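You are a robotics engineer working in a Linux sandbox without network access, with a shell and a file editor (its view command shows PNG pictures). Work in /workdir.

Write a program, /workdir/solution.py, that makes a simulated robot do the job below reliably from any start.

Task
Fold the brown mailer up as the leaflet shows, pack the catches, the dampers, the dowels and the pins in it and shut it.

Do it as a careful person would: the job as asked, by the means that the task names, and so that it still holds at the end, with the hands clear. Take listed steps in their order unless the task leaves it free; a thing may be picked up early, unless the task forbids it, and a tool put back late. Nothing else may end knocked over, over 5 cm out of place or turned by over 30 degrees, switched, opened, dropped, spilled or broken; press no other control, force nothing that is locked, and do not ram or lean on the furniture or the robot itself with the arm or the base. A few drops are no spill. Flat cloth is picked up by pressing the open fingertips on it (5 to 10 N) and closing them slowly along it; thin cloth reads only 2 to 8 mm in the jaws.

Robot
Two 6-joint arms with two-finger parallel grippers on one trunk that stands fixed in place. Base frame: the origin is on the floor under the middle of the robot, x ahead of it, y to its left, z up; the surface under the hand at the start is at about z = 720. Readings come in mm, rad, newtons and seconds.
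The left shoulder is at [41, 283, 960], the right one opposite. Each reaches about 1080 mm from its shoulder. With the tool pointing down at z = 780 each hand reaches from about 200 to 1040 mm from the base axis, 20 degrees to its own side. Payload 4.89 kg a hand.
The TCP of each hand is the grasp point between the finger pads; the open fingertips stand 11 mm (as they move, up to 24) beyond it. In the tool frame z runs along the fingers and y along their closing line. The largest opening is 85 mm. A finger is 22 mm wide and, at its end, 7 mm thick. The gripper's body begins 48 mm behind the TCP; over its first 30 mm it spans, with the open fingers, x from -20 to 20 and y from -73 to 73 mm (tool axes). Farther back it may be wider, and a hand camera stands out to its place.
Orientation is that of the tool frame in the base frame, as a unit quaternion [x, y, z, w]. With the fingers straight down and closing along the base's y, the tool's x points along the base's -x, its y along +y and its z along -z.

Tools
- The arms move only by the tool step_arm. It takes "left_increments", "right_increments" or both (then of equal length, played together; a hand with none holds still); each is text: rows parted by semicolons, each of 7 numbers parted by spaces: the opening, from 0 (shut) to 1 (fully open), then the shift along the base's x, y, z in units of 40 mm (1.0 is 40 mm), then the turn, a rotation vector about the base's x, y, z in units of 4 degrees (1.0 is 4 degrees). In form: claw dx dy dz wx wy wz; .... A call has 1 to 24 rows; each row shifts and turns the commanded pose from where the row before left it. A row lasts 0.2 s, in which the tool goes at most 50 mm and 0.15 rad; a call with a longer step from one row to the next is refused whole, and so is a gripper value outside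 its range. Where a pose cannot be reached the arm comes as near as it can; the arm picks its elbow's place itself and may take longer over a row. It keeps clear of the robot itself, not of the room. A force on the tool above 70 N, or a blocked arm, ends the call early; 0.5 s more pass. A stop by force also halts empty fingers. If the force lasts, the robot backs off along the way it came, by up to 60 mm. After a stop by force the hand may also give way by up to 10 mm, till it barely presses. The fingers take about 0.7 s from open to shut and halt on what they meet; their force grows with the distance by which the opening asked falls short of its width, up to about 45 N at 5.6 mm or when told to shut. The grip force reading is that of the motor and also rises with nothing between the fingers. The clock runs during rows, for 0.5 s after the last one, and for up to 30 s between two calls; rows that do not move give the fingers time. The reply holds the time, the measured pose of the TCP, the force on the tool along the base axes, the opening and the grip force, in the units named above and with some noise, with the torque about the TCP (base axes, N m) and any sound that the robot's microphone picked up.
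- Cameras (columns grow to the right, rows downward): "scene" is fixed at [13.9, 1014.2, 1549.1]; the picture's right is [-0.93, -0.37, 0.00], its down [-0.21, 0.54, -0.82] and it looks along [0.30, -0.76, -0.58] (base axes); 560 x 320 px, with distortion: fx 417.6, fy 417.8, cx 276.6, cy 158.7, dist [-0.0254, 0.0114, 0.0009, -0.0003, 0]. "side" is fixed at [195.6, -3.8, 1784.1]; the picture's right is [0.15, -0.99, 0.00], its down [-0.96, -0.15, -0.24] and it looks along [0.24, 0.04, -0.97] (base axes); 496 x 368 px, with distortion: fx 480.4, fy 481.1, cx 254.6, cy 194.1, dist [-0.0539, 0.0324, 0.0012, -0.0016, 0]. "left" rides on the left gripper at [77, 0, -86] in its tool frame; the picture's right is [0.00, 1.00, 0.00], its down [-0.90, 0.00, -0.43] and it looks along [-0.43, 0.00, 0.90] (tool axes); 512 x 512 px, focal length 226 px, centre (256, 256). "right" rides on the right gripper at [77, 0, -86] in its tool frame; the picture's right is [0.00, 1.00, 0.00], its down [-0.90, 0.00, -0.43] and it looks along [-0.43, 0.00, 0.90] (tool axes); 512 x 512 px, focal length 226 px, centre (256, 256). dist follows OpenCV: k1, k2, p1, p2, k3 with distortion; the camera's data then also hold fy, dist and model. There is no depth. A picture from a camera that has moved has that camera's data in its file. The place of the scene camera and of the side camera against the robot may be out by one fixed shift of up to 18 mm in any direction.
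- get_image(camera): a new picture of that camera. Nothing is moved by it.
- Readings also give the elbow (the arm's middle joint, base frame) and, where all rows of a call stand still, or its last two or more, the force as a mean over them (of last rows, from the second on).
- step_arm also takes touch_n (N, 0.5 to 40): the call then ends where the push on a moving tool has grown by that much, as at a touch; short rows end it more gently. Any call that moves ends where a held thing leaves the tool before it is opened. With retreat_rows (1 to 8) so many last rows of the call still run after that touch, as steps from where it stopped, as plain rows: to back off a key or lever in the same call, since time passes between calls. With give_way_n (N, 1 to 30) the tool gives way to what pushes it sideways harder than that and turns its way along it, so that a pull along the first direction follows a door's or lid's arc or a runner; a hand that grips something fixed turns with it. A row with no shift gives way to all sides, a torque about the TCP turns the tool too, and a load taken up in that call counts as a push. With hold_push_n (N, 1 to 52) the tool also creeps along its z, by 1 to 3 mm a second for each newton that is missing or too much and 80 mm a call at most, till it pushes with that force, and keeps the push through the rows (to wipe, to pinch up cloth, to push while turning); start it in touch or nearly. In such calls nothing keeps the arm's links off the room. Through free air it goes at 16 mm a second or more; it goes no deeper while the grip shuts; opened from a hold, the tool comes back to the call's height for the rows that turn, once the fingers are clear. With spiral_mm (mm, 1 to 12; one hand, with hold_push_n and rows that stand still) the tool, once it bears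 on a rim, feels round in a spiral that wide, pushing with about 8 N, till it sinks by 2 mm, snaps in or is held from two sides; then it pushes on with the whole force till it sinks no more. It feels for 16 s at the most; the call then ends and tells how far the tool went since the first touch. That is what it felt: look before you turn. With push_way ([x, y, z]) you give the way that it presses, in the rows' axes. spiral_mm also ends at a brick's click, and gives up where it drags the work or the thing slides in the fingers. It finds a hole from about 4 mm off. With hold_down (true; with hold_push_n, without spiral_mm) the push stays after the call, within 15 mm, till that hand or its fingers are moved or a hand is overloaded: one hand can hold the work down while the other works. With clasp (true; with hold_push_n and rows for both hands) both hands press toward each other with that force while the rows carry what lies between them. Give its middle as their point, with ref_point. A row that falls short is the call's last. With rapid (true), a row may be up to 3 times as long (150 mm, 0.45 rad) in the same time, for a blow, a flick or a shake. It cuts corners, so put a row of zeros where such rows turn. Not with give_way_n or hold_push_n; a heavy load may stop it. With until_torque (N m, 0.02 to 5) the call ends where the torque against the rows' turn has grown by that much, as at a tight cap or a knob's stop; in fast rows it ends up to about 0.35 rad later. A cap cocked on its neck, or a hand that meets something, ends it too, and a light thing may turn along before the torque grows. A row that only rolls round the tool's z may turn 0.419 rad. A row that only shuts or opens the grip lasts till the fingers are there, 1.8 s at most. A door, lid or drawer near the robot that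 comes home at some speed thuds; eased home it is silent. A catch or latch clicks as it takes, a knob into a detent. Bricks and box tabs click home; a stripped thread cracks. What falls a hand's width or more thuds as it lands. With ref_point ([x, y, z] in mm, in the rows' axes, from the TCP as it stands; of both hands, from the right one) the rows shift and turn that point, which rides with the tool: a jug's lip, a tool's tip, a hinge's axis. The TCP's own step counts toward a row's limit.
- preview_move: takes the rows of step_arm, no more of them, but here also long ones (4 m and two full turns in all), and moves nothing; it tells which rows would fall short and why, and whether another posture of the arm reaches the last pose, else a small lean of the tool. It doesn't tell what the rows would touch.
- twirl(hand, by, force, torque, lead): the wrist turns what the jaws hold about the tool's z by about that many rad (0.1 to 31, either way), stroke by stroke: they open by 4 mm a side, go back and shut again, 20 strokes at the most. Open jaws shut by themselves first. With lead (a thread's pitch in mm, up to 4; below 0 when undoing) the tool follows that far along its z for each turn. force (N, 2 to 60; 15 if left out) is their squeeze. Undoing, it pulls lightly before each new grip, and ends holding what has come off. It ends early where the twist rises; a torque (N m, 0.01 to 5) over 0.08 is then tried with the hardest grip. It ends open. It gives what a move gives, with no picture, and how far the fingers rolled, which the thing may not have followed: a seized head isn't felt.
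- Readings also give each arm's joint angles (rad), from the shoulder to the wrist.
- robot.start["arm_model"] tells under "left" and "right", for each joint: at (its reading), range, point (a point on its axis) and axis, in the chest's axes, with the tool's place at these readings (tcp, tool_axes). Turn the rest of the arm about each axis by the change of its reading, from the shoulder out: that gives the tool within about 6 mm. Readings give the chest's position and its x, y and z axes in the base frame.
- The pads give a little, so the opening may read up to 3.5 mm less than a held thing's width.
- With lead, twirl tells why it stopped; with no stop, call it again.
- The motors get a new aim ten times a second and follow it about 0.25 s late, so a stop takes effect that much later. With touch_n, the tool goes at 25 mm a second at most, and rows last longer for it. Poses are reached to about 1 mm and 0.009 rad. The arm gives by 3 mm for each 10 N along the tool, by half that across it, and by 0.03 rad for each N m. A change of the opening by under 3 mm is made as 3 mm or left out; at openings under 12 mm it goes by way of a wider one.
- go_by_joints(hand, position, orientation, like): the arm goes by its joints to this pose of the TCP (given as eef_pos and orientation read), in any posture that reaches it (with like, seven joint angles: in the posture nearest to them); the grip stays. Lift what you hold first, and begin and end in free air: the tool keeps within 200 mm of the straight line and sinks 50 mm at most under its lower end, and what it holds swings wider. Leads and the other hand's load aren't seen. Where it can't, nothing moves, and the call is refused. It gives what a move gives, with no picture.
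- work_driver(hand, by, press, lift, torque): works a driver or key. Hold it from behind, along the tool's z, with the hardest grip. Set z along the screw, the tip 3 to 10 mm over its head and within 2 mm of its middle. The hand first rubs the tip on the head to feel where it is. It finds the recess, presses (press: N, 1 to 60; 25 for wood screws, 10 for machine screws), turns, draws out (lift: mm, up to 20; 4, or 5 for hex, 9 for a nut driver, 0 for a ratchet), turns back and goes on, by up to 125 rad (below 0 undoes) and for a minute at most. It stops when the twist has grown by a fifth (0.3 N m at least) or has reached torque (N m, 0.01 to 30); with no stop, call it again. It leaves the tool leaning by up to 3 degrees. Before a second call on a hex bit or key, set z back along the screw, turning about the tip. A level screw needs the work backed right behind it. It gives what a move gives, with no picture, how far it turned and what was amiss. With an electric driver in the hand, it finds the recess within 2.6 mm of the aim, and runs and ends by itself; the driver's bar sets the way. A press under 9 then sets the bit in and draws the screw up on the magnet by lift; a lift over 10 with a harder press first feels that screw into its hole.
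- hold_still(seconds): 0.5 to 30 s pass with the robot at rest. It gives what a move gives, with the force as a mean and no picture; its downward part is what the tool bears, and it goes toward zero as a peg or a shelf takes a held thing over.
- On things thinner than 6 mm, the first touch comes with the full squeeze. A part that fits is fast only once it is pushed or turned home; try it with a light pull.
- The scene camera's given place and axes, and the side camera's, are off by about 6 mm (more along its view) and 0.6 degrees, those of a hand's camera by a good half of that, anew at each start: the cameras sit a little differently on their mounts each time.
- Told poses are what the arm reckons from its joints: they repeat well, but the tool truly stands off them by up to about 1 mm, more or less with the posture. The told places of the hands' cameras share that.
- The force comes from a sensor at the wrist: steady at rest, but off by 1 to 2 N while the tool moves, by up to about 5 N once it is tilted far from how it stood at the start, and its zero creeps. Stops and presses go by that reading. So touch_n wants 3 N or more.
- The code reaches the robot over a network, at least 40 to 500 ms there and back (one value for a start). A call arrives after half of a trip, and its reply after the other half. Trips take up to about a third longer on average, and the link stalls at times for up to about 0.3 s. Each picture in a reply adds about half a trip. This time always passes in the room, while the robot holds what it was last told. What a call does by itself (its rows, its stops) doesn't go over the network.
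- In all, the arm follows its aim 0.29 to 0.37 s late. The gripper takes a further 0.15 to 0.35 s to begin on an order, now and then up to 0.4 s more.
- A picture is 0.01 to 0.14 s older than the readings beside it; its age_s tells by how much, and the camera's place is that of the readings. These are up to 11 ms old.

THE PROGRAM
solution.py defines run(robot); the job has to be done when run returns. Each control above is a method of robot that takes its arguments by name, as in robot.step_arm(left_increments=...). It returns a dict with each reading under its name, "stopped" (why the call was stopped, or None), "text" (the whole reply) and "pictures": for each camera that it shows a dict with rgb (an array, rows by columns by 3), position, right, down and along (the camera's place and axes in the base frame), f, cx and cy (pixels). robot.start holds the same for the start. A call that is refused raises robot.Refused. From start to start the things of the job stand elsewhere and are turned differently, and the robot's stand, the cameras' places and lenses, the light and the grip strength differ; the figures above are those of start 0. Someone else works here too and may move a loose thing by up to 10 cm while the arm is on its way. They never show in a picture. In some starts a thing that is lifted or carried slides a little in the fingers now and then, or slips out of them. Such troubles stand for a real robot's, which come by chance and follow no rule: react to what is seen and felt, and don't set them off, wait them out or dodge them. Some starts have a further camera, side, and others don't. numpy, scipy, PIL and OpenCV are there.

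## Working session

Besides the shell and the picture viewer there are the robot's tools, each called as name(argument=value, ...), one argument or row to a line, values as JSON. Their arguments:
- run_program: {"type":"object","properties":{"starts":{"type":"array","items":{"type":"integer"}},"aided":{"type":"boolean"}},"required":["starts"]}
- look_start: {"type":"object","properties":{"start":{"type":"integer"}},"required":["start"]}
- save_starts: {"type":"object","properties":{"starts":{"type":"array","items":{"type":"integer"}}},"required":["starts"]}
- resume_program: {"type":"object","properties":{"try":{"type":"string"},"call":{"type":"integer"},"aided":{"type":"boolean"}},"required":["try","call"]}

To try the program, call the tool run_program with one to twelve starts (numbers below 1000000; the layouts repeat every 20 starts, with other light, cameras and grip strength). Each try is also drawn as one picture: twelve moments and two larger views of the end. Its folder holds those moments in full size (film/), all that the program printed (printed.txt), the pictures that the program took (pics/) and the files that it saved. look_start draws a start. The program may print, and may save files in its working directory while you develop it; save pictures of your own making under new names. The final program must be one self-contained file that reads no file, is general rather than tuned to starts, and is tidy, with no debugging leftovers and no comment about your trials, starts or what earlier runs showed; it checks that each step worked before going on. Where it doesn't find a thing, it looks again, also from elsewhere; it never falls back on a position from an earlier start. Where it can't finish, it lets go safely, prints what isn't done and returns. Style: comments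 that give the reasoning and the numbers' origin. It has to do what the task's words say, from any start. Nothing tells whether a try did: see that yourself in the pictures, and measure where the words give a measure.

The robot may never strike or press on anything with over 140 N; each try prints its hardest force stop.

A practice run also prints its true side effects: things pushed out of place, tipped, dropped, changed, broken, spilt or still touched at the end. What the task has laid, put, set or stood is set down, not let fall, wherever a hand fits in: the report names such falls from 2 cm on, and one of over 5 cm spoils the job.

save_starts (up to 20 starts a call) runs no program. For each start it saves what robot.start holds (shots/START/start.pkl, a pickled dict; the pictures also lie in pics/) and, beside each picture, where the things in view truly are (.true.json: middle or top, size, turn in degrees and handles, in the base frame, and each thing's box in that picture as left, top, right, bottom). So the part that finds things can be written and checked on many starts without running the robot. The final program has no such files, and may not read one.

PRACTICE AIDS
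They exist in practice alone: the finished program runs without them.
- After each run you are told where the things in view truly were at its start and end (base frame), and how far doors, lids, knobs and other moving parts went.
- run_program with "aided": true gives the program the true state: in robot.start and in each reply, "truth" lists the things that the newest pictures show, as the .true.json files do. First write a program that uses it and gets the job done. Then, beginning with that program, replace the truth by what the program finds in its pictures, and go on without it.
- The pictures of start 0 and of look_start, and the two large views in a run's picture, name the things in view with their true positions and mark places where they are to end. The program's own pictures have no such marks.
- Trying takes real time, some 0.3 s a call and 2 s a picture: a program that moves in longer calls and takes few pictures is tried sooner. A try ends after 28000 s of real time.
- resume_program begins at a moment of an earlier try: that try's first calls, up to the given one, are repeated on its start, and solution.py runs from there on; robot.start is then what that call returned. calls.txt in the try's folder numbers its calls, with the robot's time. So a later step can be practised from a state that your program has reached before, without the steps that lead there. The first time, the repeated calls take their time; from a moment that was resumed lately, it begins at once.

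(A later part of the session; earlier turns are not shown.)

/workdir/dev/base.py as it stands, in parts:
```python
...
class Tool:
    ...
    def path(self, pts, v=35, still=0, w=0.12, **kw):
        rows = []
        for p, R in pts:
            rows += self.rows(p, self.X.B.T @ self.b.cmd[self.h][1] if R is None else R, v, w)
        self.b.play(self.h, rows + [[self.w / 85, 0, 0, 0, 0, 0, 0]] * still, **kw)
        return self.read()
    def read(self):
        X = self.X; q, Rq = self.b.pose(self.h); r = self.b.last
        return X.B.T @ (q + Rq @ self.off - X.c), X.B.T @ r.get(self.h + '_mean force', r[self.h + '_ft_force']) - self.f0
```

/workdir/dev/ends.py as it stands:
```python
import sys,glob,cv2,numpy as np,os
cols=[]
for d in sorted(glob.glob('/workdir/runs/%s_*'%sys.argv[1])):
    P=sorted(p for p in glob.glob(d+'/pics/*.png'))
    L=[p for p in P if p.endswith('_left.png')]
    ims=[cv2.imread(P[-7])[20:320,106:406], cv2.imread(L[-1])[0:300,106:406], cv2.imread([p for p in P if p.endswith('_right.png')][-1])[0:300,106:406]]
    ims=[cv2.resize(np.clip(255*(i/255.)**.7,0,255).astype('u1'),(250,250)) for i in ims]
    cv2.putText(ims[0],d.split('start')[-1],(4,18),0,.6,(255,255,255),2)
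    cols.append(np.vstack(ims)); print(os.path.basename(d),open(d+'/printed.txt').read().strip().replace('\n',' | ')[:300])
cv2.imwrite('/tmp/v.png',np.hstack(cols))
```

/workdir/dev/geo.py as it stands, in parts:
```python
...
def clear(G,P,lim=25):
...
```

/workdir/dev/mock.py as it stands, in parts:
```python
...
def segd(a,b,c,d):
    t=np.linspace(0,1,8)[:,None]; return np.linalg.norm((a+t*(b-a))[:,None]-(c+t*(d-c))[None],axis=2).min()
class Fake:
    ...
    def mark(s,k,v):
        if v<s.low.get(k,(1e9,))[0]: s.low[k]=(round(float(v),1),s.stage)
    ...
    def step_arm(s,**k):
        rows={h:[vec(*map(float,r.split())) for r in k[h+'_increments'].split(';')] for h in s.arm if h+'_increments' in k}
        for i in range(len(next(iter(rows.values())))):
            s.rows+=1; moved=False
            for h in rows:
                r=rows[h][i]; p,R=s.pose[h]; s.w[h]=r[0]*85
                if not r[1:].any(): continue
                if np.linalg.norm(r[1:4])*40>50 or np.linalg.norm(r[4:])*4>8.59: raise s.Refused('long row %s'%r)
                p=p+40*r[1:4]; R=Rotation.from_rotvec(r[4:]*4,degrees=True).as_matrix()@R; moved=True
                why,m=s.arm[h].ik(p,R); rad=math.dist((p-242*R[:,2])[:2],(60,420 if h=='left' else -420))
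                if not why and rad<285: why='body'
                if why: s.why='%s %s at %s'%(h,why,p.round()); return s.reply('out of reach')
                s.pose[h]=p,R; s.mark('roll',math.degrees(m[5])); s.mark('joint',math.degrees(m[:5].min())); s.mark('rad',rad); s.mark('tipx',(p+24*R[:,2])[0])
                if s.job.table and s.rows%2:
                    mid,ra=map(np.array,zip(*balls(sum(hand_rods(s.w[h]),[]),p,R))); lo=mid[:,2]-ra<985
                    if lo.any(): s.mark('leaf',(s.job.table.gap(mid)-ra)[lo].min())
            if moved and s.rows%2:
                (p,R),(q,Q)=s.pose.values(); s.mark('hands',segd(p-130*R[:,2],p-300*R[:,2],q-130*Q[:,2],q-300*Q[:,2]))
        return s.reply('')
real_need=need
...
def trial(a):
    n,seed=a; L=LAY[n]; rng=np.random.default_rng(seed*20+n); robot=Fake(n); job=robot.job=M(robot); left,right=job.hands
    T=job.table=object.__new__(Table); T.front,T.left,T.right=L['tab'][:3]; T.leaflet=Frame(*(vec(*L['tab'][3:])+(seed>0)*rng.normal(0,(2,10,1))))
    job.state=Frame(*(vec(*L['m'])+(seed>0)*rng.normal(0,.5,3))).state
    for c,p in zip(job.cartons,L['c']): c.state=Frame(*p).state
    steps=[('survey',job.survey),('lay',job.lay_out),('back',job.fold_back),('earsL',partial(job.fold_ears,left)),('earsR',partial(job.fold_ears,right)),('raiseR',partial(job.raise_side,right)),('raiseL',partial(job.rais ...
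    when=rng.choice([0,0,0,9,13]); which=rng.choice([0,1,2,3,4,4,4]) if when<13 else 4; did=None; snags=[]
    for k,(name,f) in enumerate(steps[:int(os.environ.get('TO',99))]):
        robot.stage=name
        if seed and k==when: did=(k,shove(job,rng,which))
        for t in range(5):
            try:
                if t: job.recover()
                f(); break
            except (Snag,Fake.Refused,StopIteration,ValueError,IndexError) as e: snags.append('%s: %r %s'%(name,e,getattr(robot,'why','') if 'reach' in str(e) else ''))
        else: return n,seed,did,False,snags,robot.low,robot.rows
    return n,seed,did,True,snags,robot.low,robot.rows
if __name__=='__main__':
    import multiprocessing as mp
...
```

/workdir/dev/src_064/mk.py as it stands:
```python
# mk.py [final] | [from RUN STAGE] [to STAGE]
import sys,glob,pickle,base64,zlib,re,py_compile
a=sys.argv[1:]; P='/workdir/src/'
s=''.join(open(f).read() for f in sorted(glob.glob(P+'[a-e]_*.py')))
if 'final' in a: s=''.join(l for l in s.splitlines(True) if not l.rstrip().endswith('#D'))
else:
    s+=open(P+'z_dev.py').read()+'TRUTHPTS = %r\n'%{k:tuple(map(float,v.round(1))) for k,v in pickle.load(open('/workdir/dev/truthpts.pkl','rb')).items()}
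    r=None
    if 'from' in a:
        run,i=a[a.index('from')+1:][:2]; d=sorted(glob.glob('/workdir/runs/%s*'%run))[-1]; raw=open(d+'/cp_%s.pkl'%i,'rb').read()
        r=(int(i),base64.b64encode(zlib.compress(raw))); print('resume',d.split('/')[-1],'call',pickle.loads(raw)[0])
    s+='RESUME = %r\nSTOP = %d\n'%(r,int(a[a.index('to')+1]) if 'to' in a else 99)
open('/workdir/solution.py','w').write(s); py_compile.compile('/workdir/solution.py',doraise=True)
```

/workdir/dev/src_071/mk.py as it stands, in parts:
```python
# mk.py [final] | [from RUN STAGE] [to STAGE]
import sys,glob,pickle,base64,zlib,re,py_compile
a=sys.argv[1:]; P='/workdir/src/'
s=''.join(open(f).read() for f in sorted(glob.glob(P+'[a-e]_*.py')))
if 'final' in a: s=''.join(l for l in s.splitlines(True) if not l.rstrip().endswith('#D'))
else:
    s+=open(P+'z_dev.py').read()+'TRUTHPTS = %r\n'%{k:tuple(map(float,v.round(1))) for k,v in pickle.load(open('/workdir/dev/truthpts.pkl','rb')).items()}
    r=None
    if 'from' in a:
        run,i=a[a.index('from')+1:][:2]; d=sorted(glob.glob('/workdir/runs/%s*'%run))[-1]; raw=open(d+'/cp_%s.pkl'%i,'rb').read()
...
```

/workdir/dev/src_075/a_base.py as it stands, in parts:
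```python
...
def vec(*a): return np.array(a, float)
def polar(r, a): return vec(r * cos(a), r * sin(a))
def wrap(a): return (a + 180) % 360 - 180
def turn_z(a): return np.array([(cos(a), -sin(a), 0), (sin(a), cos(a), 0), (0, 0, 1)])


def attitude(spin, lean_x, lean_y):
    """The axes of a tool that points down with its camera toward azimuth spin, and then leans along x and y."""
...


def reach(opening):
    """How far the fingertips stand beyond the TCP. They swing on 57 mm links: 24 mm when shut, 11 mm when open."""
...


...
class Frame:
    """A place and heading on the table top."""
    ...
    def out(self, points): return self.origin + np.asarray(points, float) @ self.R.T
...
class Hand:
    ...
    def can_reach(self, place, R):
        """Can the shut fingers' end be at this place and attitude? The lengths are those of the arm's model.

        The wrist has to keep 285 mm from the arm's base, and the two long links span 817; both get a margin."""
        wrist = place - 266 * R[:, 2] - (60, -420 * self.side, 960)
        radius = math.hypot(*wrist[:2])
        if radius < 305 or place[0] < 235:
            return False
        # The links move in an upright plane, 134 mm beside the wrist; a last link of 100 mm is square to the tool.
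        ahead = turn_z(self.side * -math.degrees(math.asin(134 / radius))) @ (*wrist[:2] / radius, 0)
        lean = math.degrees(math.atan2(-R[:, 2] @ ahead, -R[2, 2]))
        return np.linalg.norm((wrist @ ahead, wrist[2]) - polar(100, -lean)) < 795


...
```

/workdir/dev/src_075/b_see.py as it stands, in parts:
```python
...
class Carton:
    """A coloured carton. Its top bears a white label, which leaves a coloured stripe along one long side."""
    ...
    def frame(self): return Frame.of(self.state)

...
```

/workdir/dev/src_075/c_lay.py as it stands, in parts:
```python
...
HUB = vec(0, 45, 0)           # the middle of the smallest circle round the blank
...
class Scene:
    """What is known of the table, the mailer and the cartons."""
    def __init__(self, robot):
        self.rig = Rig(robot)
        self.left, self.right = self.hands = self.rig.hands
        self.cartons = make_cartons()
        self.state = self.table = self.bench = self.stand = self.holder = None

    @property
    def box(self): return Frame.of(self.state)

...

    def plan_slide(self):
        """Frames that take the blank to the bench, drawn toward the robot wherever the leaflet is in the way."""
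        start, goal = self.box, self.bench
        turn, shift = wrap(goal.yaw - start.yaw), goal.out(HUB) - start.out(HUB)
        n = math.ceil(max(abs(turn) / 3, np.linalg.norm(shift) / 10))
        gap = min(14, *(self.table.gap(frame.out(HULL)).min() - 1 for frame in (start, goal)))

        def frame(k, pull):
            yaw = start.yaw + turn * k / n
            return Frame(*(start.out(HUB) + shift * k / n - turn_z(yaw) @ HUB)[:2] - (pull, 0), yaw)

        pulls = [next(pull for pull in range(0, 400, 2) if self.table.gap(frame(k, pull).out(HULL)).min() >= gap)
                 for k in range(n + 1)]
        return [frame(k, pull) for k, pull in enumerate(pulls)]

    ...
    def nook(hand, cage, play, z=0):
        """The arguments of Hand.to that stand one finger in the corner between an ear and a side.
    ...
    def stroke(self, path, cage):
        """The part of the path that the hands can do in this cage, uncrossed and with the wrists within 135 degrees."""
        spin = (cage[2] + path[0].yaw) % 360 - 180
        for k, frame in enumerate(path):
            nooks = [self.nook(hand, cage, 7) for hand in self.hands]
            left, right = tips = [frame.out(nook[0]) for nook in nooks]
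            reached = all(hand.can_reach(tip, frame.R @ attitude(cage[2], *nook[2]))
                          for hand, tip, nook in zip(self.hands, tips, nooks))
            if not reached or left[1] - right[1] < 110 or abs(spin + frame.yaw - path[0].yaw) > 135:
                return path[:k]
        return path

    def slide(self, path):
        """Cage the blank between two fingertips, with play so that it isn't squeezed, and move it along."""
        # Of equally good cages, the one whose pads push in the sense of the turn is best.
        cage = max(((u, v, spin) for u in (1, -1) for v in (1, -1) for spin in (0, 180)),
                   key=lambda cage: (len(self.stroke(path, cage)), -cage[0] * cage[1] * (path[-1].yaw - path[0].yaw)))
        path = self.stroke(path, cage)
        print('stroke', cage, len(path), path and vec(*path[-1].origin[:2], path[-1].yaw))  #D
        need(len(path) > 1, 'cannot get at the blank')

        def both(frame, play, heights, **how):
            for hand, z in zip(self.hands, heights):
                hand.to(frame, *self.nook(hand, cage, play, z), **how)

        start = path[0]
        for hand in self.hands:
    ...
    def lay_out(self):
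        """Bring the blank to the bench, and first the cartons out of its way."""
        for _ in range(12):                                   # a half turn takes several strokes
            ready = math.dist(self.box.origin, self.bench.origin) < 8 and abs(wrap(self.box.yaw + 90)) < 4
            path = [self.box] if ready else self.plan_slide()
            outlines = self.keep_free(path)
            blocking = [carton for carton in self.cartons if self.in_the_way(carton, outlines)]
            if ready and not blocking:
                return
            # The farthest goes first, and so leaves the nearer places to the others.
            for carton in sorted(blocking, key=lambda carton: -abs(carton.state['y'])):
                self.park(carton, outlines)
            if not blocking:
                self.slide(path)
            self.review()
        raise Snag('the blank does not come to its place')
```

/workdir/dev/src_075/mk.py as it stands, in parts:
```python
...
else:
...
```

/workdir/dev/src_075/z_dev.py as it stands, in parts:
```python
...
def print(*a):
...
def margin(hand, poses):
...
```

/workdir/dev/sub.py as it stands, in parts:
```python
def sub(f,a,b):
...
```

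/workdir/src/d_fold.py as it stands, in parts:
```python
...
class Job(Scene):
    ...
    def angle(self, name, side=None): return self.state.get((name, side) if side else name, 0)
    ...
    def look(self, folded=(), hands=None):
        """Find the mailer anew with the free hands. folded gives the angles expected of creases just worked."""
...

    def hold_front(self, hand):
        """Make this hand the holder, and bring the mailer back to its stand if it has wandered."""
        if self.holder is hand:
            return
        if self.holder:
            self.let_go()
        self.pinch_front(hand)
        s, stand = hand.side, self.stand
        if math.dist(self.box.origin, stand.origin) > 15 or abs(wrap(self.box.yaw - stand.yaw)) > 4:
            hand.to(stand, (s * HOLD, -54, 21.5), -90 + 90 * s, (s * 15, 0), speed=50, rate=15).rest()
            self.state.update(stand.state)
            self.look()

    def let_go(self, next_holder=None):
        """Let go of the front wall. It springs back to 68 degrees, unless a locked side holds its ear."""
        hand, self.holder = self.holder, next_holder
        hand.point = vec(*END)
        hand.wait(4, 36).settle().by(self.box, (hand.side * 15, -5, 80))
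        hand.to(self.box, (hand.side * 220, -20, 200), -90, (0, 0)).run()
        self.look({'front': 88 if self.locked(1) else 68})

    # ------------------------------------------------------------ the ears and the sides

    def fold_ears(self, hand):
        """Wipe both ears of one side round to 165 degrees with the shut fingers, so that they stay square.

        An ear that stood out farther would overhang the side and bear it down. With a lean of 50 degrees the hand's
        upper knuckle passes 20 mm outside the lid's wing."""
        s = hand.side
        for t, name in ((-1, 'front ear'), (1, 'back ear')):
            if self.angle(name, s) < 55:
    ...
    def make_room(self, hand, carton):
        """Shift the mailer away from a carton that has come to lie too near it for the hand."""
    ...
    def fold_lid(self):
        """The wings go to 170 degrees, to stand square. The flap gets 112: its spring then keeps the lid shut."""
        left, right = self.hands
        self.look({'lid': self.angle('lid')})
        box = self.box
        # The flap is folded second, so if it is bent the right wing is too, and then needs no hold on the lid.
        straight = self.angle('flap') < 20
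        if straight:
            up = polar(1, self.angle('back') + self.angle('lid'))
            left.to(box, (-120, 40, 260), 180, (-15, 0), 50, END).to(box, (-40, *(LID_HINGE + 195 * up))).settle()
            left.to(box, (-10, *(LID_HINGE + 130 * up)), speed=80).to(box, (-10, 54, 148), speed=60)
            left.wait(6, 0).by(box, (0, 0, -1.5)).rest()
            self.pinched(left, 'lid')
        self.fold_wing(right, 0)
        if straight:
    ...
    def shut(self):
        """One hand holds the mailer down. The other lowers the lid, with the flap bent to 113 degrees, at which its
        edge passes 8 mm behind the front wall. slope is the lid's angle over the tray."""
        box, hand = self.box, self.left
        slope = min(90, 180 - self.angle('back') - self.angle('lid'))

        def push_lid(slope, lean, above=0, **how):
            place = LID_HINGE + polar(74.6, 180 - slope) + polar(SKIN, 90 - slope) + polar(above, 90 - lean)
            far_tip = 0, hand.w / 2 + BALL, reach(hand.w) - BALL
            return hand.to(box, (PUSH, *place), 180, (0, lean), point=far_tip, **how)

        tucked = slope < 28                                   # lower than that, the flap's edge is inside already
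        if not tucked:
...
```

```bash
cd /workdir; cat dev/sub.py; python3 - <<'E'
exec(open('/workdir/dev/sub.py').read())
sub('a','''        The wrist has to keep 285 mm from the arm's base, and the two long links span 817; both get a margin."""''',
'''        The wrist has to keep 285 mm from the arm's base, the two long links span 817, and the last joint rolls the
        tool 175 degrees either way from the arm's own heading. All three get a margin."""''')
sub('a','''        ahead = turn_z(self.side * -math.degrees(math.asin(134 / radius))) @ (*wrist[:2] / radius, 0)
        lean = math.degrees(math.atan2(-R[:, 2] @ ahead, -R[2, 2]))
        return np.linalg.norm((wrist @ ahead, wrist[2]) - polar(100, -lean)) < 795
''','''        heading = math.degrees(math.atan2(wrist[1], wrist[0]) - self.side * math.asin(134 / radius))
        ahead = vec(*polar(1, heading), 0)
        lean = math.degrees(math.atan2(-R[:, 2] @ ahead, -R[2, 2]))
        roll = math.degrees(math.atan2(-R[1, 0], -R[0, 0])) - heading
        return np.linalg.norm((wrist @ ahead, wrist[2]) - polar(100, -lean)) < 795 and abs(roll) < 163
''')
E
time python3 dev/mock.py 12
```

```text
def sub(f,a,b):
    f='/workdir/src/'+{'a':'a_base','b':'b_see','c':'c_lay','d':'d_fold','e':'e_main','z':'z_dev'}[f]+'.py'
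    s=open(f).read(); assert s.count(a)==1,(f,a,s.count(a)); open(f,'w').write(s.replace(a,b))
5 1 (0, (np.int64(4), array([51., 68.]), 2)) FAIL 5 lay: Snag('cannot get at the blank') 
6 1 (13, (4, array([-39., -14.]), -16)) FAIL 5 shut: Snag('a pose was out of reach') right body at [ 368. -218.  897.]
9 5 (13, (4, array([-63., -17.]), 25)) FAIL 5 lid: Snag('a pose was out of reach') left body at [390. 209. 958.]
10 6 (13, (4, array([-14., -64.]), -25)) FAIL 5 shut: Snag('a pose was out of reach') right body at [ 380. -256.  897.]
12 6 (13, (4, array([ 94., -18.]), -10)) FAIL 5 shut: Snag('a pose was out of reach') left no ik at [685. -73. 952.]
7 8 (13, (4, array([ 76., -42.]), -10)) FAIL 5 shut: Snag('a pose was out of reach') left no ik at [667. -97. 952.]
9 8 (9, (np.int64(4), array([-29., -75.]), -20)) FAIL 5 packdowels: Snag('a pose was out of reach') right body at [ 358. -289.  775.]
failed 7 of 240
roll [(13.6, 'lay', 3, 6), (14.3, 'lay', 18, 6), (16.4, 'lay', 16, 2), (17.6, 'lay', 6, 10), (20.5, 'lay', 18, 1), (20.9, 'lay', 18, 4), (21.4, 'lay', 18, 9)]
joint [(3.5, 'shut', 7, 8), (3.6, 'shut', 11, 3), (6.3, 'packdowels', 9, 8), (6.8, 'packdampers', 6, 9), (8.9, 'lay', 0, 0), (8.9, 'lay', 0, 1), (8.9, 'lay', 0, 2)]
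rad [(285.2, 'packdowels', 9, 8), (286.8, 'shut', 6, 1), (286.9, 'shut', 10, 6), (293.1, 'shut', 15, 9), (294.8, 'lid', 9, 5), (294.8, 'packdampers', 6, 9), (294.9, 'shut', 17, 1)]
tipx [(253.8, 'lay', 9, 6), (262.7, 'lay', 0, 4), (267.6, 'lay', 0, 11), (284.8, 'lay', 9, 4), (286.7, 'lay', 19, 6), (287.8, 'back', 0, 0), (287.8, 'back', 0, 1)]
hands [(160.2, 'lockR', 0, 1), (160.2, 'lockR', 0, 3), (160.2, 'lockR', 0, 5), (160.2, 'lockR', 0, 8), (160.2, 'lockR', 0, 11), (160.2, 'lockR', 1, 4), (160.2, 'lockR', 1, 5)]
leaf [(-6.9, 'lid', 15, 3), (-2.6, 'lid', 19, 2), (3.6, 'packpins', 0, 5), (8.7, 'packpins', 0, 9), (11.8, 'packpins', 0, 4), (12.9, 'packpins', 0, 1), (16.1, 'packpins', 0, 8)]
real	4m7.796s
user	8m8.361s
sys	0m0.316s
```

```bash
cd /workdir; cat > /tmp/t.py <<'E'
import sys; sys.argv=['x']
src=open('/workdir/dev/mock.py').read().replace("if __name__=='__main__':","if 0:")
exec(src)
old=Scene.slide
def slide(s,path):
    print('box',vec(*s.box.origin[:2],s.box.yaw),'bench',s.bench.origin,len(path),'last',vec(*path[-1].origin[:2],path[-1].yaw))
    print({c:len(s.stroke(path,c)) for c in [(u, v, spin) for u in (1, -1) for v in (1, -1) for spin in (0, 180)]})
    for c in [(u, v, spin) for u in (1, -1) for v in (1, -1) for spin in (0, 180)]:
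        nooks=[s.nook(h,c,7) for h in s.hands]; f=path[0]; tips=[f.out(n[0]) for n in nooks]
        print(c,tips,[h.can_reach(t,f.R@attitude(c[2],*n[2])) for h,t,n in zip(s.hands,tips,nooks)],(c[2]+f.yaw)%360-180)
    try: old(s,path)
    except Snag: raise SystemExit
Scene.slide=slide
trial((5,1))
E
python3 /tmp/t.py
```

```text
box [704.2 115.7 175.6] bench [584.   0. 720.] 33 last [584.   0. 270.]
{(1, 1, 0): 0, (1, 1, 180): 0, (1, -1, 0): 1, (1, -1, 180): 0, (-1, 1, 0): 0, (-1, 1, 180): 0, (-1, -1, 0): 0, (-1, -1, 180): 0}
(1, 1, 0) [array([537.1,  63. , 723. ]), array([871.3, 168.4, 723. ])] [True, np.False_] -4.449887740729935
(1, 1, 180) [array([537.1,  63. , 723. ]), array([871.3, 168.4, 723. ])] [False, np.False_] 175.55011225927007
(1, -1, 0) [array([547.3, 193.6, 723. ]), array([861.2,  37.8, 723. ])] [True, True] -4.449887740729935
(1, -1, 180) [array([547.3, 193.6, 723. ]), array([861.2,  37.8, 723. ])] [False, True] 175.55011225927007
(-1, 1, 0) [array([861.2,  37.8, 723. ]), array([547.3, 193.6, 723. ])] [True, True] -4.449887740729935
(-1, 1, 180) [array([861.2,  37.8, 723. ]), array([547.3, 193.6, 723. ])] [False, True] 175.55011225927007
(-1, -1, 0) [array([871.3, 168.4, 723. ]), array([537.1,  63. , 723. ])] [True, True] -4.449887740729935
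(-1, -1, 180) [array([871.3, 168.4, 723. ]), array([537.1,  63. , 723. ])] [False, True] 175.55011225927007
```

```bash
cd /workdir; python3 - <<'E'
exec(open('/workdir/dev/sub.py').read())
sub('c','''        self.state = self.table = self.bench = self.stand = self.holder = None
''','''        self.state = self.table = self.bench = self.stand = self.holder = None
        self.failed = []          # the cages with which the blank's last slides have broken off
''')
sub('c','''    def plan_slide(self):
        """Frames that take the blank to the bench, drawn toward the robot wherever the leaflet is in the way."""
        start, goal = self.box, self.bench
        turn, shift = wrap(goal.yaw - start.yaw), goal.out(HUB) - start.out(HUB)
''','''    def route(self, turn):
        """Frames that take the blank to the bench, drawn toward the robot wherever the leaflet is in the way."""
        start, goal = self.box, self.bench
        shift = goal.out(HUB) - start.out(HUB)
''')
sub('c','''        """The part of the path that the hands can do in this cage, uncrossed and with the wrists within 135 degrees."""
''','''        """The part of the path that the hands can do in this cage, without crossing or turning right round."""
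''')
sub('c','''left[1] - right[1] < 110 or abs(spin + frame.yaw - path[0].yaw) > 135:''','''left[1] - right[1] < 100 or abs(spin + frame.yaw - path[0].yaw) > 135:''')
sub('c','''    def slide(self, path):
        """Cage the blank between two fingertips, with play so that it isn't squeezed, and move it along."""
        # Of equally good cages, the one whose pads push in the sense of the turn is best.
        cage = max(((u, v, spin) for u in (1, -1) for v in (1, -1) for spin in (0, 180)),
                   key=lambda cage: (len(self.stroke(path, cage)), -cage[0] * cage[1] * (path[-1].yaw - path[0].yaw)))
        path = self.stroke(path, cage)
''','''    def best_cage(self, path):
        """The cage that gets farthest and has not just failed. Of equals, that whose pads push along with the turn."""
        def merit(cage):
            steps = len(self.stroke(path, cage))
            return steps > 1, -self.failed.count(cage), steps, -cage[0] * cage[1] * (path[-1].yaw - path[0].yaw)

        return max(((u, v, spin) for u in (1, -1) for v in (1, -1) for spin in (0, 180)), key=merit)

    def plan_slide(self):
        """Shift and turn at once. If the turn would take a corner out of reach, the blank first comes nearer."""
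        routes = self.route(wrap(self.bench.yaw - self.box.yaw)), self.route(0)
        return max(routes, key=lambda path: len(self.stroke(path, self.best_cage(path))) > 1)

    def slide(self, path):
        """Cage the blank between two fingertips, with play so that it isn't squeezed, and move it along."""
        cage = self.best_cage(path)
        path = self.stroke(path, cage)
        self.failed.append(cage)
''')
sub('c','''                self.slide(path)
''','''                self.slide(path)
                self.failed.clear()
''')
sub('d','''    def hold_front(self, hand):
''','''    def astray(self, distance, angle):
        box, stand = self.box, self.stand
        return math.dist(box.origin, stand.origin) > distance or abs(wrap(box.yaw - stand.yaw)) > angle

    def hold_front(self, hand):
''')
sub('d','''        if math.dist(self.box.origin, stand.origin) > 15 or abs(wrap(self.box.yaw - stand.yaw)) > 4:
''','''        if self.astray(15, 4):
''')
sub('d','''    # ------------------------------------------------------------ the ears and the sides
''','''    def fetch_back(self):
        """Return the open tray to its stand if it has been moved: farther off, the leaning hands run out of reach."""
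        if self.astray(35, 8) and self.angle('lid') < 30:
            self.hold_front(self.right)
            self.let_go()

    # ------------------------------------------------------------ the ears and the sides
''')
sub('d','''            self.let_go()
        taken = False
''','''            self.let_go()
        self.fetch_back()
        taken = False
''')
sub('d','''        self.look({'lid': self.angle('lid')})
        box = self.box
''','''        self.look({'lid': self.angle('lid')})
        self.fetch_back()
        box = self.box
''')
sub('d','''        box, hand = self.box, self.left
        slope = min(90''','''        self.fetch_back()
        box, hand = self.box, self.left
        slope = min(90''')
s=open('/workdir/dev/mock.py').read()
s=s.replace("        if seed and k==when:","        if k==12 and seed%3==2:\n            c=Carton('x',50,30,(0,1),None); sg=rng.choice([-1,1]); c.state=Frame(*job.box.out((sg*150,0,0))[:2],0).state; job.make_room(job.hands[int(sg>0)],c)\n        if seed and k==when:")
s=s.replace("s.mark('hands',segd(p-130*R[:,2],p-300*R[:,2],q-130*Q[:,2],q-300*Q[:,2]))","s.mark('hands',segd(p-130*R[:,2],p-300*R[:,2],q-130*Q[:,2],q-300*Q[:,2]))\n                for (x,X),a in zip(((q,Q),(p,R)),s.arm.values()) if s.stage=='lay' else (): s.mark('arms',min(segd(x-50*X[:,2],x-300*X[:,2],a.P[i],a.P[i+1]) for i in (2,3,4)))")
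open('/workdir/dev/mock.py','w').write(s)
E
time python3 dev/mock.py 15
```

```text
19 12 (13, (4, array([-74., -17.]), -23)) FAIL 5 lid: Snag('a pose was out of reach') right body at [ 382. -242.  931.]
failed 1 of 300
roll [(13.6, 'lay', 3, 6), (14.3, 'lay', 18, 6), (16.4, 'lay', 16, 2), (17.6, 'lay', 6, 10), (20.5, 'lay', 18, 1), (20.9, 'lay', 18, 4), (21.0, 'lay', 18, 13)]
joint [(1.4, 'lay', 5, 2), (6.8, 'packdampers', 6, 9), (8.9, 'lay', 0, 0), (8.9, 'lay', 0, 1), (8.9, 'lay', 0, 2), (8.9, 'lay', 0, 3), (8.9, 'lay', 0, 4)]
rad [(285.9, 'lid', 19, 12), (294.8, 'packdampers', 6, 9), (305.0, 'packpins', 9, 7), (305.9, 'lay', 9, 3), (306.1, 'lay', 9, 10), (306.2, 'lay', 9, 9), (306.2, 'lay', 9, 14)]
tipx [(253.8, 'lay', 9, 6), (262.7, 'lay', 0, 4), (267.6, 'lay', 0, 11), (284.8, 'back', 0, 13), (284.8, 'lay', 9, 4), (286.1, 'lay', 19, 7), (286.7, 'lay', 19, 6)]
hands [(160.2, 'lockR', 0, 1), (160.2, 'lockR', 0, 3), (160.2, 'lockR', 0, 5), (160.2, 'lockR', 0, 8), (160.2, 'lockR', 0, 11), (160.2, 'lockR', 0, 12), (160.2, 'lockR', 0, 13)]
arms [(194.8, 'lay', 3, 4), (233.0, 'lay', 3, 10), (233.1, 'lay', 3, 8), (233.2, 'lay', 18, 5), (246.4, 'lay', 3, 2), (246.6, 'lay', 3, 12), (246.7, 'lay', 3, 3)]
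leaf [(4.9, 'packpins', 0, 12), (8.7, 'packpins', 0, 9), (11.8, 'packpins', 0, 4), (12.4, 'packpins', 0, 5), (12.9, 'packpins', 0, 1), (12.9, 'packpins', 0, 14), (13.4, 'packcatches', 10, 13)]
real	5m49.475s
user	11m31.137s
sys	0m0.392s
```

```bash
cd /workdir; python3 src/mk.py final; awk 'length>120' solution.py | head; grep -n '#D\|peek\|rep(\|trace(\|SEEN\|truth\|open(' solution.py | head; cp solution.py dev/final_081.py; rm -rf dev/src_081; cp -r src dev/src_081
```

```text
(no output)
```

run_program(
  starts=[143,158,146,147,159],
)

```text
start 143: the program ran to its end; ended at 772 s after 271 calls; force stops 0; side effects: none; picture: runs/081_start143/film.png
truly, at the start (base frame, mm): brown mailer middle [453.0, -140.0, 721.0], turned -45.0 degrees; catches middle [408.0, 297.0, 729.0], turned -27.0 degrees; brown mailer inside top [455.0, -137.0, 723.0], turned -45.0 degrees; dampers middle [530.0, 266.0, 729.0], turned 44.0 degrees; dowels middle [493.0, -481.0, 729.0], turned -1.0 degrees; pins middle [392.0, -318.0, 729.0], turned -58.0 degrees; brown mailer left lid wing middle [491.0, 51.0, 721.0], turned to 0.0 degrees (shut 90.0, open 0.0); brown mailer tuck flap middle [620.0, 29.0, 721.0], turned to -0.0 degrees (shut 90.0, open 0.0); brown mailer lid middle [567.0, -25.0, 721.0], turned to -0.0 degrees (shut 90.0, open 0.0); brown mailer left back ear middle [425.0, 1.0, 721.0], turned to 0.0 degrees (shut 90.0, open 0.0); brown mailer back wall middle [510.0, -82.0, 721.0], turned to -0.0 degrees (shut 90.0, open 0.0); brown mailer right inner wall middle [585.0, -272.0, 721.0], turned to 0.0 degrees (shut 90.0, open 0.0); brown mailer right lid wing middle [643.0, -100.0, 721.0], turned to 0.0 degrees (shut 90.0,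 open 0.0); brown mailer left outer wall middle [363.0, -51.0, 721.0], turned to -0.0 degrees (shut 90.0, open 0.0); brown mailer right front ear middle [480.0, -280.0, 721.0], turned to -0.0 degrees (shut 90.0, open 0.0); brown mailer right wall top middle [564.0, -250.0, 721.0], turned to 0.0 degrees (shut 90.0, open 0.0)
truly, at the end (base frame, mm): brown mailer middle [489.0, 1.0, 721.0], turned -88.0 degrees; catches middle [470.0, 34.0, 732.0], turned -88.0 degrees; brown mailer inside top [493.0, 1.0, 723.0], turned -88.0 degrees; dampers middle [511.0, 34.0, 732.0], turned 92.0 degrees; dowels middle [472.0, -41.0, 732.0], turned -88.0 degrees; pins middle [515.0, -41.0, 732.0], turned -88.0 degrees; brown mailer left wall top middle [486.0, 96.0, 777.0], turned to 90.4 degrees (shut 90.0, open 0.0); brown mailer right wall top middle [492.0, -94.0, 777.0], turned to 86.6 degrees (shut 90.0, open 0.0); brown mailer left back ear middle [516.0, 97.0, 747.0], turned to 89.5 degrees (shut 90.0, open 0.0); brown mailer right back ear middle [521.0, -93.0, 747.0], turned to 89.5 degrees (shut 90.0, open 0.0); brown mailer left outer wall middle [486.0, 99.0, 749.0], turned to 89.5 degrees (shut 90.0, open 0.0); brown mailer right outer wall middle [492.0, -98.0, 749.0], turned to 89.5 degrees (shut 90.0, open 0.0); brown mailer left lid wing middle [486.0, 87.0, 755.0], turned to 92.3 degrees (shut 90.0, open 0.0); brown mailer right lid wing middle [491.0, -85.0, 755.0], turned to 92.2 degrees (shut 90.0, open 0.0); brown mailer left inner wall middle [486.0, 92.0, 749.0], turned to 88.8 degrees (shut 90.0, open 0.0); brown mailer right inner wall middle [491.0, -90.0, 750.0], turned to 92.6 degrees (shut 90.0, open 0.0)
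truly, parts that move: brown mailer left lid wing turns from 90 (shut) to 0 (open) degrees: 0 at the start, 0 to 169.9 on the way, 92.3 at the end; brown mailer tuck flap turns from 90 (shut) to 0 (open) degrees: -0 at the start, -1.1 to 114 on the way, 88.9 at the end; brown mailer lid turns from 90 (shut) to 0 (open) degrees: -0 at the start, -1.6 to 90.7 on the way, 90.7 at the end; brown mailer left back ear turns from 90 (shut) to 0 (open) degrees: 0 at the start, 0 to 167.8 on the way, 89.5 at the end; brown mailer back wall turns from 90 (shut) to 0 (open) degrees: -0 at the start, -0 to 135 on the way, 91.3 at the end; brown mailer right inner wall turns from 90 (shut) to 0 (open) degrees: 0 at the start, 0 to 109.5 on the way, 92.6 at the end; brown mailer right lid wing turns from 90 (shut) to 0 (open) degrees: 0 at the start, 0 to 172 on the way, 92.2 at the end; brown mailer left outer wall turns from 90 (shut) to 0 (open) degrees: -0 at the start, -0.2 to 90.5 on the way, 89.5 at the end
The mailer is folded, packed and shut.

start 158: the program ran to its end; ended at 766 s after 266 calls; force stops 0; side effects: none; picture: runs/081_start158/film.png
truly, at the start (base frame, mm): brown mailer middle [569.0, -86.0, 721.0], turned -62.0 degrees; catches middle [635.0, 340.0, 729.0], turned -1.0 degrees; brown mailer inside top [573.0, -84.0, 723.0], turned -62.0 degrees; dampers middle [503.0, 265.0, 729.0], turned -18.0 degrees; dowels middle [680.0, -351.0, 729.0], turned -172.0 degrees; pins middle [519.0, -343.0, 729.0], turned 161.0 degrees; brown mailer left inner wall middle [483.0, 80.0, 721.0], turned to 0.0 degrees (shut 90.0, open 0.0); brown mailer left back ear middle [585.0, 56.0, 721.0], turned to 0.0 degrees (shut 90.0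, open 0.0); brown mailer left wall top middle [497.0, 53.0, 721.0], turned to 0.0 degrees (shut 90.0, open 0.0); brown mailer left outer wall middle [511.0, 25.0, 721.0], turned to -0.0 degrees (shut 90.0, open 0.0); brown mailer left lid wing middle [664.0, 84.0, 721.0], turned to 0.0 degrees (shut 90.0, open 0.0); brown mailer left front ear middle [443.0, -18.0, 721.0], turned to -0.0 degrees (shut 90.0, open 0.0); brown mailer back wall middle [642.0, -48.0, 721.0], turned to -0.0 degrees (shut 90.0, open 0.0); brown mailer lid middle [712.0, -11.0, 721.0], turned to -0.0 degrees (shut 90.0, open 0.0); brown mailer right front ear middle [553.0, -228.0, 721.0], turned to -0.0 degrees (shut 90.0, open 0.0); brown mailer right wall top middle [642.0, -225.0, 721.0], turned to 0.0 degrees (shut 90.0, open 0.0)
truly, at the end (base frame, mm): brown mailer middle [550.0, 1.0, 721.0], turned -88.0 degrees; catches middle [530.0, 34.0, 732.0], turned -88.0 degrees; brown mailer inside top [554.0, 2.0, 723.0], turned -88.0 degrees; dowels middle [534.0, -41.0, 732.0], turned -88.0 degrees; pins middle [575.0, -41.0, 732.0], turned 92.0 degrees; brown mailer left wall top middle [547.0, 97.0, 776.0], turned to 91.1 degrees (shut 90.0, open 0.0); brown mailer right wall top middle [554.0, -94.0, 777.0], turned to 86.9 degrees (shut 90.0, open 0.0); brown mailer left back ear middle [577.0, 98.0, 747.0], turned to 89.5 degrees (shut 90.0, open 0.0); brown mailer left outer wall middle [547.0, 100.0, 749.0], turned to 89.5 degrees (shut 90.0, open 0.0); brown mailer right back ear middle [584.0, -92.0, 747.0], turned to 89.5 degrees (shut 90.0, open 0.0); brown mailer left lid wing middle [547.0, 87.0, 755.0], turned to 94.2 degrees (shut 90.0, open 0.0); brown mailer left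 inner wall middle [547.0, 93.0, 749.0], turned to 88.2 degrees (shut 90.0, open 0.0); brown mailer right outer wall middle [554.0, -97.0, 749.0], turned to 89.5 degrees (shut 90.0, open 0.0); brown mailer right lid wing middle [554.0, -85.0, 755.0], turned to 92.4 degrees (shut 90.0, open 0.0); brown mailer right inner wall middle [554.0, -90.0, 750.0], turned to 92.3 degrees (shut 90.0, open 0.0); brown mailer left front ear middle [516.0, 95.0, 748.0], turned to 89.5 degrees (shut 90.0, open 0.0)
truly, parts that move: brown mailer left inner wall turns from 90 (shut) to 0 (open) degrees: 0 at the start, 0 to 102.6 on the way, 88.2 at the end; brown mailer left back ear turns from 90 (shut) to 0 (open) degrees: 0 at the start, 0 to 162.2 on the way, 89.5 at the end; brown mailer left wall top turns from 90 (shut) to 0 (open) degrees: 0 at the start, 0 to 95.7 on the way, 91.1 at the end; brown mailer left outer wall turns from 90 (shut) to 0 (open) degrees: -0 at the start, -0.2 to 90.5 on the way, 89.5 at the end; brown mailer left lid wing turns from 90 (shut) to 0 (open) degrees: 0 at the start, 0 to 170.4 on the way, 94.2 at the end; brown mailer left front ear turns from 90 (shut) to 0 (open) degrees: -0 at the start, -0.2 to 168.9 on the way, 89.5 at the end; brown mailer back wall turns from 90 (shut) to 0 (open) degrees: -0 at the start, -0 to 134.5 on the way, 91.3 at the end; brown mailer lid turns from 90 (shut) to 0 (open) degrees: -0 at the start, -1.8 to 90.3 on the way, 90.3 at the end
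The mailer is folded, packed and shut.

start 146: the program ran to its end; ended at 781 s after 281 calls; force stops 0; side effects: none; picture: runs/081_start146/film.png
truly, at the start (base frame, mm): brown mailer middle [492.0, 56.0, 721.0], turned -60.0 degrees; catches middle [671.0, 322.0, 729.0], turned -42.0 degrees; brown mailer inside top [495.0, 58.0, 723.0], turned -60.0 degrees; dampers middle [468.0, 431.0, 729.0], turned -145.0 degrees; dowels middle [718.0, -94.0, 729.0], turned 144.0 degrees; pins middle [520.0, -360.0, 729.0], turned -132.0 degrees; brown mailer left lid wing middle [580.0, 229.0, 721.0], turned to 0.0 degrees (shut 90.0, open 0.0); brown mailer right inner wall middle [584.0, -107.0, 721.0], turned to 0.0 degrees (shut 90.0, open 0.0); brown mailer left back ear middle [503.0, 199.0, 721.0], turned to 0.0 degrees (shut 90.0, open 0.0); brown mailer right wall top middle [569.0, -80.0, 721.0], turned to 0.0 degrees (shut 90.0, open 0.0); brown mailer right outer wall middle [554.0, -54.0, 721.0], turned to -0.0 degrees (shut 90.0, open 0.0); brown mailer left inner wall middle [400.0, 219.0, 721.0], turned to 0.0 degrees (shut 90.0, open 0.0); brown mailer right back ear middle [620.0, -8.0, 721.0], turned to 0.0 degrees (shut 90.0, open 0.0); brown mailer left wall top middle [415.0, 192.0, 721.0], turned to 0.0 degrees (shut 90.0, open 0.0); brown mailer right front ear middle [481.0, -87.0, 721.0], turned to -0.0 degrees (shut 90.0, open 0.0); brown mailer left outer wall middle [430.0, 166.0, 721.0], turned to -0.0 degrees (shut 90.0, open 0.0)
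truly, at the end (base frame, mm): brown mailer middle [484.0, 2.0, 721.0], turned -90.0 degrees; catches middle [464.0, 38.0, 732.0], turned -90.0 degrees; brown mailer inside top [488.0, 2.0, 723.0], turned -90.0 degrees; dampers middle [508.0, 37.0, 732.0], turned -90.0 degrees; dowels middle [465.0, -38.0, 732.0], turned 91.0 degrees; pins middle [510.0, -38.0, 732.0], turned -89.0 degrees; brown mailer right wall top middle [485.0, -93.0, 777.0], turned to 87.5 degrees (shut 90.0, open 0.0); brown mailer left wall top middle [483.0, 97.0, 777.0], turned to 88.4 degrees (shut 90.0, open 0.0); brown mailer right back ear middle [514.0, -93.0, 747.0], turned to 89.5 degrees (shut 90.0, open 0.0); brown mailer left back ear middle [513.0, 98.0, 747.0], turned to 89.5 degrees (shut 90.0, open 0.0); brown mailer right outer wall middle [485.0, -96.0, 749.0], turned to 89.5 degrees (shut 90.0, open 0.0); brown mailer left outer wall middle [483.0, 101.0, 749.0], turned to 89.5 degrees (shut 90.0, open 0.0); brown mailer right lid wing middle [485.0, -84.0, 755.0], turned to 93.0 degrees (shut 90.0, open 0.0); brown mailer right inner wall middle [485.0, -89.0, 750.0], turned to 91.8 degrees (shut 90.0, open 0.0); brown mailer left lid wing middle [484.0, 88.0, 755.0], turned to 92.8 degrees (shut 90.0, open 0.0); brown mailer left inner wall middle [483.0, 94.0, 750.0], turned to 90.9 degrees (shut 90.0, open 0.0)
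truly, parts that move: brown mailer left lid wing turns from 90 (shut) to 0 (open) degrees: 0 at the start, 0 to 167.9 on the way, 92.8 at the end; brown mailer right inner wall turns from 90 (shut) to 0 (open) degrees: 0 at the start, 0 to 110 on the way, 91.8 at the end; brown mailer left back ear turns from 90 (shut) to 0 (open) degrees: 0 at the start, 0 to 162.9 on the way, 89.5 at the end; brown mailer right wall top turns from 90 (shut) to 0 (open) degrees: 0 at the start, 0 to 99 on the way, 87.5 at the end; brown mailer right outer wall turns from 90 (shut) to 0 (open) degrees: -0 at the start, -0.4 to 90.5 on the way, 89.5 at the end; brown mailer left inner wall turns from 90 (shut) to 0 (open) degrees: 0 at the start, 0 to 107.9 on the way, 90.9 at the end; brown mailer right back ear turns from 90 (shut) to 0 (open) degrees: 0 at the start, -0.2 to 166.1 on the way, 89.5 at the end; brown mailer left wall top turns from 90 (shut) to 0 (open) degrees: 0 at the start, 0 to 99.3 on the way, 88.4 at the end
packing the pins: lost the pins
The mailer is folded, packed and shut.

start 147: the program ran to its end; ended at 838 s after 271 calls; force stops 0; side effects: none; picture: runs/081_start147/film.png
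truly, at the start (base frame, mm): brown mailer middle [662.0, 110.0, 721.0], turned 97.0 degrees; catches middle [530.0, 300.0, 729.0], turned -40.0 degrees; brown mailer inside top [658.0, 109.0, 723.0], turned 97.0 degrees; dampers middle [633.0, 408.0, 729.0], turned 88.0 degrees; dowels middle [827.0, -225.0, 729.0], turned 100.0 degrees; pins middle [627.0, -274.0, 729.0], turned 107.0 degrees; brown mailer right inner wall middle [639.0, 296.0, 721.0], turned to 0.0 degrees (shut 90.0, open 0.0); brown mailer right wall top middle [642.0, 265.0, 721.0], turned to 0.0 degrees (shut 90.0, open 0.0); brown mailer right outer wall middle [646.0, 235.0, 721.0], turned to -0.0 degrees (shut 90.0, open 0.0); brown mailer right front ear middle [727.0, 237.0, 721.0], turned to -0.0 degrees (shut 90.0, open 0.0); brown mailer left inner wall middle [685.0, -76.0, 721.0], turned to 0.0 degrees (shut 90.0, open 0.0); brown mailer right back ear middle [568.0, 217.0, 721.0], turned to 0.0 degrees (shut 90.0, open 0.0); brown mailer left wall top middle [681.0, -46.0, 721.0], turned to 0.0 degrees (shut 90.0, open 0.0); brown mailer left back ear middle [597.0, -18.0, 721.0], turned to 0.0 degrees (shut 90.0, open 0.0); brown mailer left outer wall middle [677.0, -15.0, 721.0], turned to -0.0 degrees (shut 90.0, open 0.0); brown mailer left lid wing middle [514.0, -16.0, 721.0], turned to 0.0 degrees (shut 90.0, open 0.0)
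truly, at the end (base frame, mm): brown mailer middle [557.0, -1.0, 721.0], turned -89.0 degrees; catches middle [538.0, 33.0, 732.0], turned -88.0 degrees; brown mailer inside top [561.0, -1.0, 723.0], turned -89.0 degrees; dampers middle [579.0, 33.0, 732.0], turned 92.0 degrees; dowels middle [538.0, -43.0, 732.0], turned 92.0 degrees; pins middle [580.0, -44.0, 732.0], turned 92.0 degrees; brown mailer right wall top middle [559.0, -96.0, 777.0], turned to 85.7 degrees (shut 90.0, open 0.0); brown mailer left wall top middle [554.0, 94.0, 776.0], turned to 91.3 degrees (shut 90.0, open 0.0); brown mailer right back ear middle [589.0, -96.0, 747.0], turned to 89.5 degrees (shut 90.0, open 0.0); brown mailer left back ear middle [584.0, 95.0, 747.0], turned to 89.5 degrees (shut 90.0, open 0.0); brown mailer right outer wall middle [559.0, -100.0, 749.0], turned to 89.5 degrees (shut 90.0, open 0.0); brown mailer left outer wall middle [554.0, 97.0, 749.0], turned to 89.5 degrees (shut 90.0, open 0.0); brown mailer right lid wing middle [559.0, -87.0, 755.0], turned to 92.5 degrees (shut 90.0, open 0.0); brown mailer right inner wall middle [559.0, -93.0, 750.0], turned to 93.5 degrees (shut 90.0, open 0.0); brown mailer left lid wing middle [554.0, 84.0, 755.0], turned to 93.7 degrees (shut 90.0, open 0.0); brown mailer left inner wall middle [554.0, 90.0, 749.0], turned to 88.0 degrees (shut 90.0, open 0.0)
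truly, parts that move: brown mailer right inner wall turns from 90 (shut) to 0 (open) degrees: 0 at the start, 0 to 109.8 on the way, 93.5 at the end; brown mailer right wall top turns from 90 (shut) to 0 (open) degrees: 0 at the start, 0 to 99.1 on the way, 85.7 at the end; brown mailer right outer wall turns from 90 (shut) to 0 (open) degrees: -0 at the start, -0.4 to 90.5 on the way, 89.5 at the end; brown mailer right front ear turns from 90 (shut) to 0 (open) degrees: -0 at the start, -0.5 to 165.7 on the way, 89.5 at the end; brown mailer left inner wall turns from 90 (shut) to 0 (open) degrees: 0 at the start, 0 to 107.1 on the way, 88 at the end; brown mailer right back ear turns from 90 (shut) to 0 (open) degrees: 0 at the start, -0.1 to 164.7 on the way, 89.5 at the end; brown mailer left wall top turns from 90 (shut) to 0 (open) degrees: 0 at the start, 0 to 97.4 on the way, 91.3 at the end; brown mailer left back ear turns from 90 (shut) to 0 (open) degrees: 0 at the start, 0 to 164.5 on the way, 89.5 at the end
The mailer is folded, packed and shut.

start 159: the program ran to its end; ended at 876 s after 304 calls; force stops 0; side effects: none; picture: runs/081_start159/film.png
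truly, at the start (base frame, mm): brown mailer middle [472.0, -94.0, 721.0], turned 20.0 degrees; catches middle [391.0, 368.0, 729.0], turned -116.0 degrees; brown mailer inside top [471.0, -90.0, 723.0], turned 20.0 degrees; dampers middle [525.0, 344.0, 729.0], turned -27.0 degrees; dowels middle [534.0, -358.0, 729.0], turned 105.0 degrees; pins middle [357.0, -382.0, 729.0], turned 144.0 degrees; brown mailer right lid wing middle [517.0, 95.0, 721.0], turned to 0.0 degrees (shut 90.0, open 0.0); brown mailer right back ear middle [556.0, 22.0, 721.0], turned to 0.0 degrees (shut 90.0, open 0.0); mailer leaflet middle [799.0, 10.0, 853.0], turned -90.0 degrees; brown mailer right inner wall middle [648.0, -30.0, 721.0], turned to 0.0 degrees (shut 90.0, open 0.0); brown mailer right wall top middle [619.0, -40.0, 721.0], turned to 0.0 degrees (shut 90.0, open 0.0); brown mailer lid middle [417.0, 58.0, 721.0], turned to -0.0 degrees (shut 90.0, open 0.0); brown mailer right outer wall middle [590.0, -51.0, 721.0], turned to -0.0 degrees (shut 90.0, open 0.0); brown mailer tuck flap middle [390.0, 129.0, 721.0], turned to -0.0 degrees (shut 90.0, open 0.0); brown mailer back wall middle [444.0, -17.0, 721.0], turned to -0.0 degrees (shut 90.0, open 0.0); brown mailer right front ear middle [611.0, -129.0, 721.0], turned to -0.0 degrees (shut 90.0, open 0.0)
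truly, at the end (base frame, mm): brown mailer middle [488.0, 1.0, 721.0], turned -90.0 degrees; catches middle [470.0, 36.0, 732.0], turned -91.0 degrees; brown mailer inside top [492.0, 1.0, 723.0], turned -90.0 degrees; dampers middle [511.0, 34.0, 732.0], turned -90.0 degrees; dowels middle [469.0, -41.0, 732.0], turned 90.0 degrees; pins middle [511.0, -42.0, 732.0], turned 90.0 degrees; brown mailer right wall top middle [488.0, -94.0, 777.0], turned to 88.3 degrees (shut 90.0, open 0.0); brown mailer left wall top middle [488.0, 96.0, 776.0], turned to 91.3 degrees (shut 90.0, open 0.0); brown mailer right back ear middle [518.0, -94.0, 747.0], turned to 89.5 degrees (shut 90.0, open 0.0); brown mailer left back ear middle [518.0, 96.0, 747.0], turned to 89.5 degrees (shut 90.0, open 0.0); brown mailer right outer wall middle [488.0, -97.0, 749.0], turned to 89.5 degrees (shut 90.0, open 0.0); brown mailer left outer wall middle [488.0, 100.0, 749.0], turned to 89.5 degrees (shut 90.0, open 0.0); brown mailer right lid wing middle [488.0, -85.0, 755.0], turned to 93.4 degrees (shut 90.0, open 0.0); brown mailer right inner wall middle [488.0, -90.0, 750.0], turned to 90.9 degrees (shut 90.0, open 0.0); brown mailer left lid wing middle [488.0, 87.0, 755.0], turned to 94.2 degrees (shut 90.0, open 0.0); brown mailer left inner wall middle [488.0, 93.0, 749.0], turned to 88.0 degrees (shut 90.0, open 0.0)
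truly, parts that move: brown mailer right lid wing turns from 90 (shut) to 0 (open) degrees: 0 at the start, 0 to 172 on the way, 93.4 at the end; brown mailer right back ear turns from 90 (shut) to 0 (open) degrees: 0 at the start, -0.2 to 165.8 on the way, 89.5 at the end; brown mailer right inner wall turns from 90 (shut) to 0 (open) degrees: 0 at the start, 0 to 110.2 on the way, 90.9 at the end; brown mailer right wall top turns from 90 (shut) to 0 (open) degrees: 0 at the start, 0 to 90.1 on the way, 88.3 at the end; brown mailer lid turns from 90 (shut) to 0 (open) degrees: -0 at the start, -1.5 to 90.9 on the way, 90.9 at the end; brown mailer right outer wall turns from 90 (shut) to 0 (open) degrees: -0 at the start, -0.3 to 90.5 on the way, 89.5 at the end; brown mailer tuck flap turns from 90 (shut) to 0 (open) degrees: -0 at the start, -1.7 to 113.9 on the way, 88.7 at the end; brown mailer back wall turns from 90 (shut) to 0 (open) degrees: -0 at the start, -0 to 134.8 on the way, 91.3 at the end
The mailer is folded, packed and shut.
```

```bash
cd /workdir; rm -f /tmp/v.png; python3 dev/ends.py 081
```

```text
081_start143 The mailer is folded, packed and shut.
081_start146 packing the pins: lost the pins | The mailer is folded, packed and shut.
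081_start147 The mailer is folded, packed and shut.
081_start158 The mailer is folded, packed and shut.
081_start159 The mailer is folded, packed and shut.
```

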